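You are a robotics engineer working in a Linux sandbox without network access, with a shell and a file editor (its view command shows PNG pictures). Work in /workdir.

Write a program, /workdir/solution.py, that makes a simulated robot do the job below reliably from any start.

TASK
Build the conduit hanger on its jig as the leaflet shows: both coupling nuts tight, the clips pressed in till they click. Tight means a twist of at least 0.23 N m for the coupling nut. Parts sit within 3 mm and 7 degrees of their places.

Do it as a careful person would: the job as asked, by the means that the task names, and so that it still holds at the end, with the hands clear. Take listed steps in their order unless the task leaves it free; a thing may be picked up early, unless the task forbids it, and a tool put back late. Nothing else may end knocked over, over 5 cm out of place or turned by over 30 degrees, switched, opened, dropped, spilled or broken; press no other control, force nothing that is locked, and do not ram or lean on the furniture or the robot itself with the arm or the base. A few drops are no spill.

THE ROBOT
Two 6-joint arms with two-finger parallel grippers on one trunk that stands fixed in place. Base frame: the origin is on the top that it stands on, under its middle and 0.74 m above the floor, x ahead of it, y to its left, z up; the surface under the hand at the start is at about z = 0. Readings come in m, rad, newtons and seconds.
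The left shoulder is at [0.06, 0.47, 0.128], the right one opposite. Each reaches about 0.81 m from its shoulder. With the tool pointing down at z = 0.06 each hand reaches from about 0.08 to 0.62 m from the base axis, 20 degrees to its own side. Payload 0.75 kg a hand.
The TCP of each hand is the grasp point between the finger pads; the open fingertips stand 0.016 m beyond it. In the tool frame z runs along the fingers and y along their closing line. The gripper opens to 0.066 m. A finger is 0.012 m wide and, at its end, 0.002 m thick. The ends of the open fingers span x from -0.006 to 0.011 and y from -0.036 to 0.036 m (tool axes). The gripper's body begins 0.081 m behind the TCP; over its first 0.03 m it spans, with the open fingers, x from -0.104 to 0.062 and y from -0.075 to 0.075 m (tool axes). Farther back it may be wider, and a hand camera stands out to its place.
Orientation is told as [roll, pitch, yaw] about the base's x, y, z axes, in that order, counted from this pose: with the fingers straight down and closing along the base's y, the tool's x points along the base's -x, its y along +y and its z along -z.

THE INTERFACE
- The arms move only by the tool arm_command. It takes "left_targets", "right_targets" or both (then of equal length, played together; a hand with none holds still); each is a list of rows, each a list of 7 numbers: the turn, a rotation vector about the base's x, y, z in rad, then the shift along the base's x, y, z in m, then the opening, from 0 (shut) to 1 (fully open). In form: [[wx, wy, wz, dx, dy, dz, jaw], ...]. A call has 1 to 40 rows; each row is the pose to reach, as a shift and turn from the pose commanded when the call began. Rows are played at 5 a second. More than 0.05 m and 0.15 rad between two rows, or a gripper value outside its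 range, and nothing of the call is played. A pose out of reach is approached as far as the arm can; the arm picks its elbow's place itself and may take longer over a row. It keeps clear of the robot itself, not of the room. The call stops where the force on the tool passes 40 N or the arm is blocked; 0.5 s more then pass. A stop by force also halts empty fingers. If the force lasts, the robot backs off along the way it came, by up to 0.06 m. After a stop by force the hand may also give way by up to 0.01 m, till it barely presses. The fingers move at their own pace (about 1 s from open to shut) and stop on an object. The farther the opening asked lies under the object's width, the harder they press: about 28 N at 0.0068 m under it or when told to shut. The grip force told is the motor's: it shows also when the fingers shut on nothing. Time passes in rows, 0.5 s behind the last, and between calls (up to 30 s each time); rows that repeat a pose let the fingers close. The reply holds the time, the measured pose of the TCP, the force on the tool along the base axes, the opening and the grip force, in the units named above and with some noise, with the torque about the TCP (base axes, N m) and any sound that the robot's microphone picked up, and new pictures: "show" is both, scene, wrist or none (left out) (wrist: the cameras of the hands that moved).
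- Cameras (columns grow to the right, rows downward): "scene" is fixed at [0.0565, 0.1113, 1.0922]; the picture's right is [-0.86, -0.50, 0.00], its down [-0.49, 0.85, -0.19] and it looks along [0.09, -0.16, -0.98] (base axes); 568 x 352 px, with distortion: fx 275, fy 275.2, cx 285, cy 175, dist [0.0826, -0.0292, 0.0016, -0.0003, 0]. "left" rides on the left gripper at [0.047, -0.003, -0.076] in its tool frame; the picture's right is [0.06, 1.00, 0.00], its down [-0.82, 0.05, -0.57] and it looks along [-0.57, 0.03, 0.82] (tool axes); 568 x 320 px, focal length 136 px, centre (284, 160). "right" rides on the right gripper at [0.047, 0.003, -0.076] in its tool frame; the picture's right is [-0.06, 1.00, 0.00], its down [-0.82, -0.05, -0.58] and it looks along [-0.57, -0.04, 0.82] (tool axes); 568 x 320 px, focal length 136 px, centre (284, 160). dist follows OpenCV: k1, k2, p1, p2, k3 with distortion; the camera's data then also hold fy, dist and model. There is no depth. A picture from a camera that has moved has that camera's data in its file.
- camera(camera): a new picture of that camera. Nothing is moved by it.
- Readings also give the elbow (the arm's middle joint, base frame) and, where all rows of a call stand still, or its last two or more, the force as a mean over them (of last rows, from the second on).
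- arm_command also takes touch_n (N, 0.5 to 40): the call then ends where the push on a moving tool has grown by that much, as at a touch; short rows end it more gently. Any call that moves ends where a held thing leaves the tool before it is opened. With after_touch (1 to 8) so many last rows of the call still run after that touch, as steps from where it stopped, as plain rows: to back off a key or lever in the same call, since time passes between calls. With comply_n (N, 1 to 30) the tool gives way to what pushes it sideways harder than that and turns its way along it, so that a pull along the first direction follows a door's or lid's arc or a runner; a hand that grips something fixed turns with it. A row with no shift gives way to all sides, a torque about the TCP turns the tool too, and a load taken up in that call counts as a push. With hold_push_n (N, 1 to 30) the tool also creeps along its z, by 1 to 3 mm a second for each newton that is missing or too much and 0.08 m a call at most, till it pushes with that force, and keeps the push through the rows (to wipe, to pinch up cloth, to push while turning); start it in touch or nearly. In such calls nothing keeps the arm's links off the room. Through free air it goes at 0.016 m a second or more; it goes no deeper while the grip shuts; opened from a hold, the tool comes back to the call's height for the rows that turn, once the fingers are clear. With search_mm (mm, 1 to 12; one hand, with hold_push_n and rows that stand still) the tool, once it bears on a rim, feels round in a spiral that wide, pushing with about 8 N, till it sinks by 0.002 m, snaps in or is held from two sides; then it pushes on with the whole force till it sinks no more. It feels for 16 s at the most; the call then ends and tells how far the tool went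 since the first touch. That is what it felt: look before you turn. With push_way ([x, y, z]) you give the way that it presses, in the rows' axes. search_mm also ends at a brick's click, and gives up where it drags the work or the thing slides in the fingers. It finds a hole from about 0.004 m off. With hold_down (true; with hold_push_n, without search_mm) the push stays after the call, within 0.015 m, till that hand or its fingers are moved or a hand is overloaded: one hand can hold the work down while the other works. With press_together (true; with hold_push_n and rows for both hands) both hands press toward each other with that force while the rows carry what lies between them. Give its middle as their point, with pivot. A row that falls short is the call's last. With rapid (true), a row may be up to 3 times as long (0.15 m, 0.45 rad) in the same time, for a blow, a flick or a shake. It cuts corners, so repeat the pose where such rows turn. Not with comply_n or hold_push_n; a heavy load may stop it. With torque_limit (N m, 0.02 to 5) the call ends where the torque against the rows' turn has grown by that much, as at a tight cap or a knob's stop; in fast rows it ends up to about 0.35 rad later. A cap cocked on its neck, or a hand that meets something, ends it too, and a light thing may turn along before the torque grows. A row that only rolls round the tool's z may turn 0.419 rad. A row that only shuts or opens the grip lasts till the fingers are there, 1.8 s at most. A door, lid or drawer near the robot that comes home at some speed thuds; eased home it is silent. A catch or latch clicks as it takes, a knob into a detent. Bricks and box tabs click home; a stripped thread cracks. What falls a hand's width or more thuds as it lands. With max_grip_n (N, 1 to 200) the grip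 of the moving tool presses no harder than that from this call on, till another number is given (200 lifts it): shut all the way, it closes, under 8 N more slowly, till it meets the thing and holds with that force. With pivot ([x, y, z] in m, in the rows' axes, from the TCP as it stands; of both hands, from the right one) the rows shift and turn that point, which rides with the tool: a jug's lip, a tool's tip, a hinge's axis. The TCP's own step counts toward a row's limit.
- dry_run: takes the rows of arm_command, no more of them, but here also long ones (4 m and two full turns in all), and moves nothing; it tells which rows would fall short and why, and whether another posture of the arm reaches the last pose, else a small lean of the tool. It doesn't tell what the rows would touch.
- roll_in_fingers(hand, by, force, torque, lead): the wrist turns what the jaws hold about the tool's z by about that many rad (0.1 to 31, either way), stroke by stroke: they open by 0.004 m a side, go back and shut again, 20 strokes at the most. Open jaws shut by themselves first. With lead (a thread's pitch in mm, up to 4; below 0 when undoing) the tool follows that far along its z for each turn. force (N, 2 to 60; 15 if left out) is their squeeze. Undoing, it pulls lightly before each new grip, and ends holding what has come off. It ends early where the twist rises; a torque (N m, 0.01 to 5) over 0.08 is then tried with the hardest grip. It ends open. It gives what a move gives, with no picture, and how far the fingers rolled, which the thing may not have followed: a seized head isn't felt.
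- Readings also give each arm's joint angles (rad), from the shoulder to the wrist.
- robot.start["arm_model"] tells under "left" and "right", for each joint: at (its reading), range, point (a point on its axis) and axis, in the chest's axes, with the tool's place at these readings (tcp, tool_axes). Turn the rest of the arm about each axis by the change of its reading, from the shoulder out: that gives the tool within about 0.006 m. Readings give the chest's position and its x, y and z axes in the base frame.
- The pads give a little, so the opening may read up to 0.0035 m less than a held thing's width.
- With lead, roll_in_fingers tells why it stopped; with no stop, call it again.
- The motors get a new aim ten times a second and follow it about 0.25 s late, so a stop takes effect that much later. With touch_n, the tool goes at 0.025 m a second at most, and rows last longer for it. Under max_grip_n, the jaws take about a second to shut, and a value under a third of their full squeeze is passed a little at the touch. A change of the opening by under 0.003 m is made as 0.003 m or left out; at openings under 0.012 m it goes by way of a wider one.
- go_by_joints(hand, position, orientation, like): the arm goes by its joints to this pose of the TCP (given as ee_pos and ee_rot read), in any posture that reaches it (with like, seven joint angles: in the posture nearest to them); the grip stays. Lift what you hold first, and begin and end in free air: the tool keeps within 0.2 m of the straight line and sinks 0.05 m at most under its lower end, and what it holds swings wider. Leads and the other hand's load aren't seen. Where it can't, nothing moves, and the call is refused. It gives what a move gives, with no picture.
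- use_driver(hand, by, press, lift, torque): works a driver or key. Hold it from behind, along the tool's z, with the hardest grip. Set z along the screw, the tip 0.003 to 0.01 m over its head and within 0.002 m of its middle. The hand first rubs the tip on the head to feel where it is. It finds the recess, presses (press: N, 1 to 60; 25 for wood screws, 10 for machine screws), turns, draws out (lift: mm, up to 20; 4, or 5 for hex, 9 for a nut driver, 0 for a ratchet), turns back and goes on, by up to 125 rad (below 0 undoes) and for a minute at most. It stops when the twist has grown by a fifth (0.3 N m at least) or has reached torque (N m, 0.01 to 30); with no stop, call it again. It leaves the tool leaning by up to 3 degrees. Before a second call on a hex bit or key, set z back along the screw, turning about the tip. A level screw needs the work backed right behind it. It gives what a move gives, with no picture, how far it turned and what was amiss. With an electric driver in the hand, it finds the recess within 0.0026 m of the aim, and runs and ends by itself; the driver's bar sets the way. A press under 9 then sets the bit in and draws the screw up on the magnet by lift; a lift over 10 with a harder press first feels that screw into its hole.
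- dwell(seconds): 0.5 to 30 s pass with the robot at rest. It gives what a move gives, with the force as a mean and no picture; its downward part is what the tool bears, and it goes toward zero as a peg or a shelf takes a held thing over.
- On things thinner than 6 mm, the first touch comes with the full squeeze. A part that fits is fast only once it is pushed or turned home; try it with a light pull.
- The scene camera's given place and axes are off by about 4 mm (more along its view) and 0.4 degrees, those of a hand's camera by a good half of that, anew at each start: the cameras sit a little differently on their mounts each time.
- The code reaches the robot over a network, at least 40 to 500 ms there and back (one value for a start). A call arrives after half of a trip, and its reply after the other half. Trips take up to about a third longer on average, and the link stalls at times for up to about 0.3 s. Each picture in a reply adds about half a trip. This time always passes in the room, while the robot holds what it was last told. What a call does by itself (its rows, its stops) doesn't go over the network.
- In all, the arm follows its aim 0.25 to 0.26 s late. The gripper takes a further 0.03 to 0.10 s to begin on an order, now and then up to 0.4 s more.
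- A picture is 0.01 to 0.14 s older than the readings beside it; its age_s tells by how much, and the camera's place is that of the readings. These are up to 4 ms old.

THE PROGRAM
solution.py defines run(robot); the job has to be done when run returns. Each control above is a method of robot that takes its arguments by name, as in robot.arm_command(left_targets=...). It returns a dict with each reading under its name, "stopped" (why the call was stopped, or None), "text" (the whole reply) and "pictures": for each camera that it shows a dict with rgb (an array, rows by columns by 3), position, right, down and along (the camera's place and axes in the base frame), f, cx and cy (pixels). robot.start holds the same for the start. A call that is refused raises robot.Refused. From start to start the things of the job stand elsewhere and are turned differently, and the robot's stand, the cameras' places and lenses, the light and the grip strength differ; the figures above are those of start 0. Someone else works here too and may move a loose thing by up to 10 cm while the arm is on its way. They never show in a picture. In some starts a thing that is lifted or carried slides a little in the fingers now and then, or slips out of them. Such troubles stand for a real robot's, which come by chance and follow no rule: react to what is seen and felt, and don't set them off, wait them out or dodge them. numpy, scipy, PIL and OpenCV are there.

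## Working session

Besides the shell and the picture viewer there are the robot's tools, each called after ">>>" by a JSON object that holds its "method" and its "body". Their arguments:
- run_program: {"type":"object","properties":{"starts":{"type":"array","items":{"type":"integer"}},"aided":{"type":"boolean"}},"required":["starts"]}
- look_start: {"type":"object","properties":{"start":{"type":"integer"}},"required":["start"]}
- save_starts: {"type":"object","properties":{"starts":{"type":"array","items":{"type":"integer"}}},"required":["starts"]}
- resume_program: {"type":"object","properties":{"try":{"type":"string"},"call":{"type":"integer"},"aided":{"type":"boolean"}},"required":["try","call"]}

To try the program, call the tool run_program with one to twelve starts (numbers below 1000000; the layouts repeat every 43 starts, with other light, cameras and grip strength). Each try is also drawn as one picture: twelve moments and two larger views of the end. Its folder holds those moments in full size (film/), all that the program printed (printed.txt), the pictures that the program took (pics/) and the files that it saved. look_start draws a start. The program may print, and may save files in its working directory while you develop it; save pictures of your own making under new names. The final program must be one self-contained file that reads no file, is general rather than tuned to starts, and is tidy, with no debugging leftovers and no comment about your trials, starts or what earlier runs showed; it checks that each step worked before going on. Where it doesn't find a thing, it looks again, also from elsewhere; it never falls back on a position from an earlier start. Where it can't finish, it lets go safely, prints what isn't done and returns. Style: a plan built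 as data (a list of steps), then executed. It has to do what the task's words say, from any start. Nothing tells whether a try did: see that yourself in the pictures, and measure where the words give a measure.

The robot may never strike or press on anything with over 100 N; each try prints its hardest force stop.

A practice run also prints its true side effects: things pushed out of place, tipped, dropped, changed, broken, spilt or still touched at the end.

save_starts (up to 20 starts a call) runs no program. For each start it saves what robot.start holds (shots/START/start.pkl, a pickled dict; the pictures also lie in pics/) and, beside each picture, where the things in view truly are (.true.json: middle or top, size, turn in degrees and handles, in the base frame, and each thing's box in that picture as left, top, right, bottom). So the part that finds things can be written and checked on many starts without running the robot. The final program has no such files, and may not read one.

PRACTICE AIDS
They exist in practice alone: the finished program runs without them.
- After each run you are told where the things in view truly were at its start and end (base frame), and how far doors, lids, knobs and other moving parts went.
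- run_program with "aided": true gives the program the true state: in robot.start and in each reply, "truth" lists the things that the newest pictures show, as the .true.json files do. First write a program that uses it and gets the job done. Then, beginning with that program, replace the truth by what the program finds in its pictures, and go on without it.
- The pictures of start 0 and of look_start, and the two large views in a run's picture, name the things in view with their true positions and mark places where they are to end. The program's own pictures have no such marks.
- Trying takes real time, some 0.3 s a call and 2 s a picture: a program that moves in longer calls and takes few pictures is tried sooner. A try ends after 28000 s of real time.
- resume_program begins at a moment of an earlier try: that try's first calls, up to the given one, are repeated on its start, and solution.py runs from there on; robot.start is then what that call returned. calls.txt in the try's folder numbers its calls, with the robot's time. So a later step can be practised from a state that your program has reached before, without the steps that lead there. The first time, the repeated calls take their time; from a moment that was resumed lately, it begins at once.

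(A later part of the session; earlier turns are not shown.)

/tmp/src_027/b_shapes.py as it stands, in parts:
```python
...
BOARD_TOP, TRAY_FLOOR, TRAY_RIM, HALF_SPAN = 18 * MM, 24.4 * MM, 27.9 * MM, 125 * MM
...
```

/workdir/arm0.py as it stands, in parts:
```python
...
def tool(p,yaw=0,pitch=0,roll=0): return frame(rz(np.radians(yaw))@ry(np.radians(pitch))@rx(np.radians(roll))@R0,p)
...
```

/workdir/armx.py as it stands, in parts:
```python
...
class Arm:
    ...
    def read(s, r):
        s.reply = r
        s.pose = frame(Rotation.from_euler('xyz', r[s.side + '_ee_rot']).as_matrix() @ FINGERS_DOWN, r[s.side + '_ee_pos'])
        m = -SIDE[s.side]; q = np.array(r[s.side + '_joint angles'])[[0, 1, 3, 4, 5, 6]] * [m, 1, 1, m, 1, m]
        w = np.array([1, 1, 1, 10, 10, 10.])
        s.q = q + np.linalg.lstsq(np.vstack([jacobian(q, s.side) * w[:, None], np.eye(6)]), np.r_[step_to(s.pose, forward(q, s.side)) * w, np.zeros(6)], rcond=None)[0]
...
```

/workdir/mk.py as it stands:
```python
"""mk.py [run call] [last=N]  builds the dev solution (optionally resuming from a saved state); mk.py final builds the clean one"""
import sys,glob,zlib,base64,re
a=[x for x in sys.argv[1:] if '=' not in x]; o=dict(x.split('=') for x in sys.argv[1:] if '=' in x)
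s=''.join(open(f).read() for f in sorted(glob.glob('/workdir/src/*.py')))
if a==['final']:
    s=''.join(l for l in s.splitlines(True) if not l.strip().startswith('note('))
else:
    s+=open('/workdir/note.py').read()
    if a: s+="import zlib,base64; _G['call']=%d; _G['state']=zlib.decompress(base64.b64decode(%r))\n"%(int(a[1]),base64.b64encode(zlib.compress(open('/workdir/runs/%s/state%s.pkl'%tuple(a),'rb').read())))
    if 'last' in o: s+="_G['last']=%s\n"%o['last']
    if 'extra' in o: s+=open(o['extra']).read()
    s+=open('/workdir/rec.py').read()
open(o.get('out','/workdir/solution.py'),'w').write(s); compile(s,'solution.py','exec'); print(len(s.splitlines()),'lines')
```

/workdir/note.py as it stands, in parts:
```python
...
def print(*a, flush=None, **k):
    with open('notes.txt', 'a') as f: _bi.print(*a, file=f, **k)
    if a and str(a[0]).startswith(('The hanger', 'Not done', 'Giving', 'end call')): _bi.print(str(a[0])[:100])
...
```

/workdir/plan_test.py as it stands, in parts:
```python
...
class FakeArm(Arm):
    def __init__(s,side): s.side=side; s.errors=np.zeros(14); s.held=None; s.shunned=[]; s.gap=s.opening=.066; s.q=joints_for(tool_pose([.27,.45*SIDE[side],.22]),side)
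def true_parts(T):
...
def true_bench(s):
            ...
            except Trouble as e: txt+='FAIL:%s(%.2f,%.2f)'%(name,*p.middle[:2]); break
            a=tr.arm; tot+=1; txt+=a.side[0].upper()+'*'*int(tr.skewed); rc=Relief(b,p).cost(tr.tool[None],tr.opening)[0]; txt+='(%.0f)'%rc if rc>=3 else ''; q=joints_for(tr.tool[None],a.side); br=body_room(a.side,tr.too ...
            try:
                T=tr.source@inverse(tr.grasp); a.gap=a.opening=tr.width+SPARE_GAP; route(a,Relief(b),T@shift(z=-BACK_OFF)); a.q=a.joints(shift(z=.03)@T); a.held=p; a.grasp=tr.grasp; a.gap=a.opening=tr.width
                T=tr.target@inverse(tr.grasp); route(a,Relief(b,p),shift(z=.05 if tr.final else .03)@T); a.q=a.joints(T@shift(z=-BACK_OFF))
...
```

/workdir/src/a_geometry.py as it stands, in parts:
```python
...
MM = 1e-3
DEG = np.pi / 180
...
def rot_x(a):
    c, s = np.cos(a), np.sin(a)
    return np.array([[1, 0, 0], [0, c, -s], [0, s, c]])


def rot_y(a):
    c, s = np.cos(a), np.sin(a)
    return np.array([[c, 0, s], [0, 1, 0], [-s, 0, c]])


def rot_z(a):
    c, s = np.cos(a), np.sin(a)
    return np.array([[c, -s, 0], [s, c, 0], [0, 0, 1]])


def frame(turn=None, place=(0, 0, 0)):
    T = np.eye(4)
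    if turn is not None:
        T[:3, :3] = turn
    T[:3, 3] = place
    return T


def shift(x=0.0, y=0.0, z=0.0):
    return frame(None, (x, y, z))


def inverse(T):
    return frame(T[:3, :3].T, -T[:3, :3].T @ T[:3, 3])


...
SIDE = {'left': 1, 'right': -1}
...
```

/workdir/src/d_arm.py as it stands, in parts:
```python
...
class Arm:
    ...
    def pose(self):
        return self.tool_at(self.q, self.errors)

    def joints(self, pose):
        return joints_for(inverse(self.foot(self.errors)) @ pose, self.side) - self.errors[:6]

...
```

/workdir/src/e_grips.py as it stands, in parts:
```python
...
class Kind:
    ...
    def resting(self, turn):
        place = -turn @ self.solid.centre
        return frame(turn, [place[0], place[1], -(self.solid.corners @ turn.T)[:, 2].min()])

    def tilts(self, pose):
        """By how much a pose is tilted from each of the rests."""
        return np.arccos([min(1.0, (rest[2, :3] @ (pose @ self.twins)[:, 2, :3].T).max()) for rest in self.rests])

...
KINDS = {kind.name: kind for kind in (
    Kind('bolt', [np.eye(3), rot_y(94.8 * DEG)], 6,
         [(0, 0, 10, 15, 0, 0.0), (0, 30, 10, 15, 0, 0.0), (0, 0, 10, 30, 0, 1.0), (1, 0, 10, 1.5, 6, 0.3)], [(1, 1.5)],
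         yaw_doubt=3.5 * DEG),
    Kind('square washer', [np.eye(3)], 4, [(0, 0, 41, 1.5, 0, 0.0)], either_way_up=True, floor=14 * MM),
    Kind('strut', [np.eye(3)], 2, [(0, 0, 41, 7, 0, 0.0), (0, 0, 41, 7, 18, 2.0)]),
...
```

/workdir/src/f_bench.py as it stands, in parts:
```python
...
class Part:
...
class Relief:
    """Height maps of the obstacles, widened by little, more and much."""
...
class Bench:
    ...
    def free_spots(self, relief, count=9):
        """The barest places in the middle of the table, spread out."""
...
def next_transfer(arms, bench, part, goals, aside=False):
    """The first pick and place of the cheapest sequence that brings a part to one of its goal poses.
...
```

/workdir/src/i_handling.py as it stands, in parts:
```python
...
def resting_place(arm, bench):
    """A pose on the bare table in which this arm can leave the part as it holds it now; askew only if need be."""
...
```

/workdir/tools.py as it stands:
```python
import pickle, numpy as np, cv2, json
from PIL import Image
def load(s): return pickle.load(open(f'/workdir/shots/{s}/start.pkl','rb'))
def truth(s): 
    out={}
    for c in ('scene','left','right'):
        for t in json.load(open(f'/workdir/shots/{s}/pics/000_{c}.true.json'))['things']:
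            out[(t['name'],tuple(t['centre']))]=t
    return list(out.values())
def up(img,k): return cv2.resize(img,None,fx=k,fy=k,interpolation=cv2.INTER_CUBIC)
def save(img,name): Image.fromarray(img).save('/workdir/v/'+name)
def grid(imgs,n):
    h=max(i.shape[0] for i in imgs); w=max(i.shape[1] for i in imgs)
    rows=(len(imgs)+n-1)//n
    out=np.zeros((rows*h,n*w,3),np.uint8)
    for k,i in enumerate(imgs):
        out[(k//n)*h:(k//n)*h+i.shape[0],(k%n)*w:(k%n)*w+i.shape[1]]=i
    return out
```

```bash
cd /workdir; cat dev.py | head -60; sed -i 's/np.zeros(14)/np.zeros(18)/; s/T=tr.source@inverse(tr.grasp);/T=tr.tool;/' plan_test.py; python - <<'E'
import re
s=open('/workdir/plan_test.py').read()
s=s.replace("a=tr.arm; tot+=1;","a=tr.arm; tot+=1\n            if tr.target is None: txt+='MAKESHIFT'; break\n            pass;")
open('/workdir/plan_test.py','w').write(s)
E
(timeout 560 python plan_test.py "range(0,43,4)" > o1.txt 2>&1 &) ; timeout 560 python plan_test.py "range(35,43)" > o2.txt 2>&1; sleep 5; cat o1.txt o2.txt
```

```text
import sys,glob,pickle,os
os.environ.setdefault('OMP_NUM_THREADS','1'); os.environ.setdefault('OPENBLAS_NUM_THREADS','1')
for f in sorted(glob.glob('/workdir/src/*.py')): exec(compile(open(f).read(),f,'exec'))
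from tools import save,grid,up,truth,load
np.set_printoptions(linewidth=200,suppress=True,precision=2)
def overlay(p,items,k=3,roi=None,gamma=1,others=()):
    im=cv2.resize((255*(p.rgb/255.)**gamma).astype(np.uint8),None,fx=k,fy=k,interpolation=cv2.INTER_CUBIC); b=inverse(p.pose); sc=[(s,b@T) for s,T in items]; al=[]
    for it in sc:
        pts,n,sd=visible_edges(p,it,sc+[(s,b@T) for s,T in others],1.5); al.append(p.pixels(pts))
        for u,s in zip(al[-1],sd): cv2.circle(im,tuple(np.round(((u+.5)*k-.5)*16).astype(int)),12,(255,0,0) if s else (255,0,255),-1,cv2.LINE_AA,4)
    if roi is not None and np.isscalar(roi):
        c=p.project(carry(items[0][1],items[0][0].centre)); x=int(np.clip(c[0]-roi/2,0,568-roi)); y=int(np.clip(c[1]-roi/2,0,320-roi)); roi=(x,y,x+roi,y+roi)
    if roi is not None: im=im[roi[1]*k:roi[3]*k,roi[0]*k:roi[2]*k]
    return im
def at(x,y,z,yaw): return frame(rot_z(yaw*DEG),[x,y,z])
def records(path):
    f=open(path if path.endswith('.pkl') else f'/workdir/runs/{path}/log.pkl','rb')
    while True:
        try: n,k,r=pickle.load(f)
        except EOFError: return
        for p in r['pictures'].values(): p['rgb']=cv2.imdecode(p['rgb'],1)
        yield n,k,r
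class Replay:
    class Refused(Exception): pass
    def __init__(s,path): s.it=records(path); s.start=next(s.it)[2]; s.n=0
    def __getattr__(s,name):
        def call(**k):
            try: n,k0,r=next(s.it)
            except StopIteration: raise SystemExit('log ends')
            s.n+=1; s.last=r
            if n!=name: raise SystemExit(f'replay differs at {s.n}: {n} {name}')
            if 'refused' in r: raise s.Refused(r['refused'])
            return r
        return call
def note(*a,pictures=None,looker=None,**k):
    if pictures is None and VERBOSE: print(*a,**k)
VERBOSE=True
def survey_of(run):
    L,jig,leaf=pickle.load(open(f'/workdir/runs/{run}/survey.pkl','rb')); out=[]
    for d in L:
        p=Picture.__new__(Picture); p.__dict__=dict(d,rgb=cv2.imdecode(d['rgb'],1),free=np.unpackbits(d['free']).reshape(320,568)>0,inks={}); out.append(p)
    for half in (out[:10],out[10:]):
        W=None
        for p in [half[1]]+half:
            c=p.rgb[:170:2,::2][p.free[:170:2,::2]]+8.; c=c[c[:,1]>=.5*np.percentile(c[:,1],80)]; w=np.log(c[:,0]/c[:,2]); W=np.median(w) if W is None else W
            p.wood=np.median(c[(w>W-.15)&(w<W+.28)],0).astype(np.float32)
    return out,jig,leaf
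def solid_named(n): return POCKET if n=='pocket' else SOLIDS[n]
class Fits:
    def __init__(s,run): s.f,s.p=pickle.load(open(f'/workdir/runs/{run}/fits.pkl','rb')); s.c={}
    def pic(s,i,pose=None):
        if i not in s.c:
            d=s.p[i]; s.c[i]=Picture({**d['shot'],'rgb':cv2.imdecode(d['shot']['rgb'],1)},d['q'],d['tool'],d['mount'],d['gap'],d.get('warmth'))
        p=copy.copy(s.c[i])
        if pose is not None: p.pose=pose
        return p
    def sel(s,caller,name=None,lo=0,hi=1e9): return [f for f in s.f if caller in f['stack'] and (name is None or f['members'][0][0]==name) and lo<=f['call']<=hi]
    def args(s,f): return [s.pic(*x) for x in f['pics']],[(solid_named(n),T) for n,T in f['members']],f['guess'],f['spread'],[(solid_named(n),T) for n,T in f['others']]
    def show(s,f,k=4,roi=110,pose=None,which=0,plain=False):
        ps,m,g,sp,o=s.args(f); pose=f['pose'] if pose is None else pose
0 L L L L L L L LLL RR RL RL RR RL 9s
4 L L L L L L L LL RR RL RR R<5>R RR 7s
8 L L L L L L L LLL RR RL RL RR RLL 9s
12 R R L L R L L RRL R<-9>R RL R RR R<-5>R 8s
16 L L L L L L L R*LL RRR RL R<-0>LL RR RR 11s
20 L L L L L L L RL RL L*L RL RRL RR 9s
24 L L L L L L LL LLL RR RL RL RL RL 9s
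28 L L L L L L L LLL RR RL RR R*LL R<-3>LL 10s
32 L L L L L L L LLL RLR RL L*L RL RL 9s
35 L R L L R L L LL RR RRR RR RR RLR 10s
36 L R L L R L L RL RLR R<9> RL R*LR RR 10s
37 L L L L L L L RL RR LL RL RL RRR 9s
38 L L L L L L L RRL R*RR RRL RR RR RR 11s
39 L ? L L L L L RLL RR RL RR RL RL 9s
40 L L L L L L L RL RR L*L RLR RRR ? 10s
41 L L L L R L L RRL RR RL R RRR RR 10s
42 L L L L L L L L*LL RR RL RL RRL RRL 10s
163
```

```bash
cd /workdir; cat > t72.py <<'E'
from plan_test import *
J=pickle.load(open('jigs.pkl','rb'))
def show(tag,arms,b,p,goal):
    t0=time.time()
    try:
        tr=next_transfer(arms,b,p,[goal])
    except Trouble as e:
        print(tag,'FAIL',e); return
    a=tr.arm
    print(tag,a.side,'makeshift' if tr.target is None else 'planned','w %.1f'%(tr.width*1e3),'tool z',tr.tool[:3,2],'tcp-mid',(tr.tool[:3,3]-p.middle)*1e3,'%.1fs'%(time.time()-t0),end=' ')
    a.held=p; a.grasp=tr.grasp; a.gap=a.opening=tr.width; a.q=a.joints(shift(z=.03)@tr.tool); t0=time.time()
    T=resting_place(a,b); q=Part(p.kind,T); print('-> rest',q.middle*1e3,'tilts',np.degrees(p.kind.tilts(T)),'toolz',(T@inverse(a.grasp))[:3,2],'%.1fs'%(time.time()-t0)); a.held=None
for s in (25,30,29,3):
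    b=true_bench(s); b.jig=frame(rot_z(J[s][2]*DEG),[*J[s][:2],0]); arms=[FakeArm(x) for x in SIDE]
    K=KINDS
    bolt=next(p for p in b.parts if p.kind.name=='bolt'); 
    for x in (-125,125):
      for yaw in (0,45,90):
        bolt.pose=b.jig@shift(x*MM,0,TRAY_FLOOR)@frame(rot_z(yaw*DEG))@frame(rot_y(-5*DEG),[0,0,.002])@K['bolt'].rests[1]
        show('%d bolt in tray %d %d'%(s,x,yaw),arms,b,bolt,b.jig@shift(x*MM,0,.018))
    b.parts.remove(bolt)
    strut=next(p for p in b.parts if p.kind.name=='strut'); w=next(p for p in b.parts if p.kind.name=='square washer')
    w.pose=strut.pose@shift(.05,0,.021)@frame(rot_z(.3)); show('washer on strut',arms,b,w,b.jig@shift(.125,0,.027))
    w.pose=strut.pose@shift(.05,.033,.009)@frame(rot_x(-.6)); show('washer leaning on strut',arms,b,w,b.jig@shift(.125,0,.027))
    c=next(p for p in b.parts if p.kind.name=='small clip'); sp=b.free_spots(Relief(b))[0]
    for R in (rot_x(46*DEG),rot_y(40*DEG),rot_y(130*DEG)):
        c.pose=frame(None,[*sp,0])@K['small clip'].resting(R); show('tilted clip',arms,b,c,b.jig@shift(.075,0,.0424))
    n=next(p for p in b.parts if p.kind.name=='coupling nut')
    n.pose=frame(None,[*(sp+.06),0])@K['coupling nut'].resting(rot_y(50*DEG)); show('tilted nut',arms,b,n,b.jig@shift(.125,0,.06))
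    sa=next(p for p in b.parts if p.kind.name=='saddle washer')
    sa.pose=frame(None,[*(sp-.06),0])@K['saddle washer'].resting(rot_x(35*DEG)); show('tilted saddle',arms,b,sa,b.jig@shift(.125,0,.0408))
E
timeout 500 python t72.py 2>&1 | cut -c1-230
```

```text
25 bolt in tray -125 0 left planned w 10.0 tool z [-0.    0.17 -0.98] tcp-mid [ 0.   -9.91 13.16] 0.8s -> rest [162.89 101.67   7.  ] tilts [94.8  0. ] toolz [-0.22 -0.13 -0.97] 0.5s
25 bolt in tray -125 45 left planned w 10.0 tool z [-0.12  0.12 -0.98] tcp-mid [ 7.   -7.   13.16] 0.7s -> rest [162.89 101.67   7.  ] tilts [94.8  0. ] toolz [-0.22 -0.13 -0.97] 0.3s
25 bolt in tray -125 90 left planned w 10.0 tool z [-0.17  0.   -0.98] tcp-mid [ 9.91  0.   13.16] 0.7s -> rest [162.89 258.33   7.  ] tilts [94.8  0. ] toolz [-0.22  0.13 -0.97] 0.3s
25 bolt in tray 125 0 right planned w 10.0 tool z [-0.    0.17 -0.98] tcp-mid [ 0.   -9.91 13.16] 0.6s -> rest [ 163.33 -100.      7.  ] tilts [94.8  0. ] toolz [-0.26  0.   -0.97] 0.3s
25 bolt in tray 125 45 right planned w 10.0 tool z [-0.12  0.12 -0.98] tcp-mid [ 7.   -7.   13.16] 0.7s -> rest [ 163.33 -100.      7.  ] tilts [94.8  0. ] toolz [-0.26  0.   -0.97] 0.3s
25 bolt in tray 125 90 right planned w 10.0 tool z [-0.17  0.   -0.98] tcp-mid [ 9.91  0.   13.16] 0.6s -> rest [ 163.33 -100.      7.  ] tilts [94.8  0. ] toolz [-0.26  0.   -0.97] 0.3s
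washer on strut left makeshift w 52.3 tool z [ 0.33 -0.19 -0.92] tcp-mid [ 6.73 -5.25 18.41] 1.2s -> rest [460.   0.   3.] tilts [0.] toolz [ 0.08 -0.37 -0.92] 0.2s
washer leaning on strut left makeshift w 43.3 tool z [ 0.38  0.   -0.92] tcp-mid [ 0.46 -0.02 15.23] 1.1s -> rest [340. 340.   3.] tilts [0.] toolz [-0.42 -0.72 -0.55] 0.2s
tilted clip right planned w 31.0 tool z [-0.    0.52 -0.86] tcp-mid [  0.   -10.51  17.13] 0.1s -> rest [160.    -0.    17.48] tilts [  0.  90.  90. 180.  55.] toolz [-0.22  0.13 -0.97] 0.1s
tilted clip left planned w 22.0 tool z [-0.42 -0.   -0.91] tcp-mid [ 2.56  0.   10.85] 0.1s -> rest [160.     0.    17.48] tilts [  0.  90.  90. 180.  55.] toolz [-0.22 -0.13 -0.97] 0.2s
tilted clip left makeshift w 24.0 tool z [-0.38  0.   -0.92] tcp-mid [ 5.83  0.   16.56] 2.2s -> rest [159.39   0.    21.12] tilts [130.    90.    40.    50.   111.63] toolz [-0.38  0.   -0.92] 0.1s
tilted nut left planned w 19.6 tool z [-0.34 -0.   -0.94] tcp-mid [ 1.49  0.   14.83] 0.1s -> rest [160. 100.  15.] tilts [ 0. 90.] toolz [-0.43  0.25 -0.87] 0.8s
tilted saddle right makeshift w 49.1 tool z [-0.35  0.61 -0.71] tcp-mid [ 3.09  7.85 19.94] 1.0s -> rest [ 160.01 -100.     15.76] tilts [ 14.37  83.43 165.63  77.28] toolz [-0.5  -0.21 -0.84] 0.1s
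30 bolt in tray -125 0 left planned w 10.0 tool z [-0.    0.17 -0.98] tcp-mid [ 0.   -9.91 13.16] 0.4s -> rest [162.89  81.67   7.  ] tilts [94.8  0. ] toolz [-0.22 -0.13 -0.97] 0.3s
30 bolt in tray -125 45 left planned w 10.0 tool z [-0.12  0.12 -0.98] tcp-mid [ 7.   -7.   13.16] 0.5s -> rest [260.   296.67   7.  ] tilts [94.8  0. ] toolz [ 0.    0.26 -0.97] 0.3s
30 bolt in tray -125 90 left planned w 10.0 tool z [-0.17  0.   -0.98] tcp-mid [ 9.91  0.   13.16] 0.4s -> rest [260.   296.67   7.  ] tilts [94.8  0. ] toolz [ 0.    0.26 -0.97] 0.3s
30 bolt in tray 125 0 right planned w 10.0 tool z [-0.    0.17 -0.98] tcp-mid [ 0.   -9.91 13.16] 0.7s -> rest [182.89 -21.67   7.  ] tilts [94.8  0. ] toolz [-0.22  0.13 -0.97] 0.3s
30 bolt in tray 125 45 right planned w 10.0 tool z [-0.12  0.12 -0.98] tcp-mid [ 7.   -7.   13.16] 0.7s -> rest [182.89 -21.67   7.  ] tilts [94.8  0. ] toolz [-0.22  0.13 -0.97] 0.3s
30 bolt in tray 125 90 right planned w 10.0 tool z [-0.17  0.   -0.98] tcp-mid [ 9.91  0.   13.16] 0.6s -> rest [182.89 -21.67   7.  ] tilts [94.8  0. ] toolz [-0.22  0.13 -0.97] 0.3s
washer on strut left makeshift w 52.4 tool z [ 0.27 -0.27 -0.92] tcp-mid [ 4.76 -7.2  18.41] 1.2s -> rest [460.  20.   3.] tilts [0.] toolz [ 0.25 -0.29 -0.92] 0.2s
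washer leaning on strut left makeshift w 43.8 tool z [ 0.37 -0.1  -0.92] tcp-mid [ 0.43 -0.16 15.23] 1.0s -> rest [460. 300.   3.] tilts [0.] toolz [ 0.4  -0.73 -0.55] 0.2s
tilted clip left planned w 31.0 tool z [ 0.   -0.12 -0.99] tcp-mid [ 0.   -6.49 18.28] 0.4s -> rest [159.21  80.    11.  ] tilts [90.  0. 90. 90. 35.] toolz [-0.6 -0.  -0.8] 0.1s
tilted clip left planned w 22.0 tool z [-0.42  0.   -0.91] tcp-mid [8.72 0.   7.98] 0.1s -> rest [160.    80.    17.48] tilts [  0.  90.  90. 180.  55.] toolz [-0.13 -0.22 -0.97] 0.2s
tilted clip left makeshift w 24.0 tool z [-0.38  0.   -0.92] tcp-mid [ 5.83  0.   16.56] 2.0s -> rest [159.39  80.    21.12] tilts [130.    90.    40.    50.   111.63] toolz [-0.38 -0.   -0.92] 0.1s
tilted nut left planned w 19.6 tool z [-0.09  0.   -1.  ] tcp-mid [ 3.23  0.   12.87] 0.2s -> rest [180.  -0.  15.] tilts [ 0. 90.] toolz [-0.61 -0.35 -0.71] 0.7s
tilted saddle right makeshift w 49.1 tool z [-0.35  0.61 -0.71] tcp-mid [ 0.68 12.01 24.75] 0.9s -> rest [180.01  -0.    15.76] tilts [ 14.37  83.43 165.63  77.28] toolz [-0.54  0.07 -0.84] 0.1s
29 bolt in tray -125 0 left planned w 10.0 tool z [-0.    0.17 -0.98] tcp-mid [ 0.   -9.91 13.16] 0.4s -> rest [162.89  41.67   7.  ] tilts [94.8  0. ] toolz [-0.22 -0.13 -0.97] 0.3s
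29 bolt in tray -125 45 left planned w 10.0 tool z [-0.12  0.12 -0.98] tcp-mid [ 7.   -7.   13.16] 0.4s -> rest [162.89  41.67   7.  ] tilts [94.8  0. ] toolz [-0.22 -0.13 -0.97] 0.3s
29 bolt in tray -125 90 left planned w 10.0 tool z [-0.17  0.   -0.98] tcp-mid [ 9.91  0.   13.16] 0.4s -> rest [260.   216.67   7.  ] tilts [94.8  0. ] toolz [ 0.    0.26 -0.97] 0.3s
29 bolt in tray 125 0 right planned w 10.0 tool z [-0.    0.17 -0.98] tcp-mid [ 0.   -9.91 13.16] 0.7s -> rest [ 182.89 -258.33    7.  ] tilts [94.8  0. ] toolz [-0.22 -0.13 -0.97] 0.3s
29 bolt in tray 125 45 right planned w 10.0 tool z [-0.12  0.12 -0.98] tcp-mid [ 7.   -7.   13.16] 0.7s -> rest [ 182.89 -258.33    7.  ] tilts [94.8  0. ] toolz [-0.22 -0.13 -0.97] 0.3s
29 bolt in tray 125 90 right planned w 10.0 tool z [-0.17  0.   -0.98] tcp-mid [ 9.91  0.   13.16] 0.7s -> rest [ 182.89 -258.33    7.  ] tilts [94.8  0. ] toolz [-0.22 -0.13 -0.97] 0.3s
washer on strut left makeshift w 52.2 tool z [ 0.33 -0.19 -0.92] tcp-mid [ 7.61 -3.73 18.41] 1.1s -> rest [460.   0.   3.] tilts [0.] toolz [ 0.11 -0.37 -0.92] 0.2s
washer leaning on strut right makeshift w 44.0 tool z [ 0.  0. -1.] tcp-mid [ 4.6  -0.49  9.08] 1.1s -> rest [460.    -0.     8.52] tilts [14.99] toolz [ 0.02  0.33 -0.94] 0.2s
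tilted clip right planned w 31.0 tool z [-0.    0.52 -0.86] tcp-mid [  0.   -16.34  13.62] 0.1s -> rest [160.    40.    17.48] tilts [  0.  90.  90. 180.  55.] toolz [-0.22  0.13 -0.97] 0.1s
tilted clip right planned w 22.0 tool z [-0.42 -0.   -0.91] tcp-mid [ 2.56  0.   10.85] 0.1s -> rest [160.    40.    17.48] tilts [  0.  90.  90. 180.  55.] toolz [-0.22  0.13 -0.97] 0.2s
tilted clip left makeshift w 24.0 tool z [-0.38  0.   -0.92] tcp-mid [ 5.83  0.   16.56] 2.0s -> rest [159.39  40.    21.12] tilts [130.    90.    40.    50.   111.63] toolz [-0.38 -0.   -0.92] 0.1s
tilted nut left planned w 19.6 tool z [-0.34 -0.   -0.94] tcp-mid [ 1.49  0.   14.83] 0.3s -> rest [260. 220.  15.] tilts [ 0. 90.] toolz [ 0.25  0.43 -0.87] 0.6s
tilted saddle right makeshift w 49.1 tool z [-0.35  0.61 -0.71] tcp-mid [ 3.09  7.85 19.94] 0.9s -> rest [160.01 -60.    15.76] tilts [ 14.37  83.43 165.63  77.28] toolz [-0.5  -0.21 -0.84] 0.2s
3 bolt in tray -125 0 right planned w 10.0 tool z [ 0.    0.17 -0.98] tcp-mid [ 0.   -3.21 14.34] 0.4s -> rest [396.67   0.     7.  ] tilts [94.8  0. ] toolz [ 0.26 -0.   -0.97] 0.3s
3 bolt in tray -125 45 left planned w 10.0 tool z [-0.12  0.12 -0.98] tcp-mid [ 7.   -7.   13.16] 0.4s -> rest [377.11  98.33   7.  ] tilts [94.8  0. ] toolz [ 0.22  0.13 -0.97] 0.3s
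3 bolt in tray -125 90 left planned w 10.0 tool z [-0.17  0.   -0.98] tcp-mid [ 9.91  0.   13.16] 0.4s -> rest [377.11  98.33   7.  ] tilts [94.8  0. ] toolz [ 0.22  0.13 -0.97] 0.2s
3 bolt in tray 125 0 right planned w 10.0 tool z [-0.    0.17 -0.98] tcp-mid [ 0.   -9.91 13.16] 0.4s -> rest [ 376.67 -180.      7.  ] tilts [94.8  0. ] toolz [ 0.26 -0.   -0.97] 0.3s
3 bolt in tray 125 45 right planned w 10.0 tool z [-0.12  0.12 -0.98] tcp-mid [ 7.   -7.   13.16] 0.4s -> rest [ 376.67 -180.      7.  ] tilts [94.8  0. ] toolz [ 0.26 -0.   -0.97] 0.3s
3 bolt in tray 125 90 right planned w 10.0 tool z [-0.17  0.   -0.98] tcp-mid [ 9.91  0.   13.16] 0.4s -> rest [ 376.67 -180.      7.  ] tilts [94.8  0. ] toolz [ 0.26 -0.   -0.97] 0.2s
washer on strut left makeshift w 53.3 tool z [-0.1  -0.37 -0.92] tcp-mid [ 2.04 -2.8  15.81] 1.2s -> rest [400.  -0.   3.] tilts [0.] toolz [-0.05 -0.38 -0.92] 0.2s
washer leaning on strut right makeshift w 6.2 tool z [-0.18  0.68 -0.71] tcp-mid [-11.3  -25.74  30.14] 0.9s -> rest [380.   100.     8.34] tilts [12.44] toolz [-0.22  0.61 -0.76] 0.2s
tilted clip right planned w 31.0 tool z [ 0.    0.28 -0.96] tcp-mid [ 0.   -7.07 20.6 ] 0.1s -> rest [400.     0.    17.48] tilts [  0.  90.  90. 180.  55.] toolz [-0.    0.5  -0.87] 0.1s
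tilted clip right planned w 22.0 tool z [ 0.09 -0.   -1.  ] tcp-mid [-4.06  0.   11.89] 0.1s -> rest [400.    -0.    17.48] tilts [  0.  90.  90. 180.  55.] toolz [-0.35  0.61 -0.71] 0.2s
tilted clip left makeshift w 24.0 tool z [ 0.38  0.   -0.92] tcp-mid [ 0.46  0.   12.87] 2.1s -> rest [400.3    0.53  21.12] tilts [130.    90.    40.    50.   111.63] toolz [-0.19 -0.33 -0.92] 0.1s
tilted nut left planned w 17.0 tool z [-0.15 -0.35 -0.92] tcp-mid [10.55  2.97 15.57] 0.3s -> rest [380. 120.  15.] tilts [ 0. 90.] toolz [ 0.61  0.35 -0.71] 0.8s
tilted saddle right planned w 40.0 tool z [-0.    0.34 -0.94] tcp-mid [ 0.   -8.25 20.52] 0.1s -> rest [ 380. -160.    8.] tilts [  0.  90. 180.  90.] toolz [ 0.13 -0.22 -0.97] 0.2s
```

```bash
cd /workdir; rm -rf /tmp/src_028; cp -r src /tmp/src_028; python mk.py; df -h /workdir | tail -1
```

```text
2280 lines
/dev/vda        252G  8.4G   73G  11% /
```

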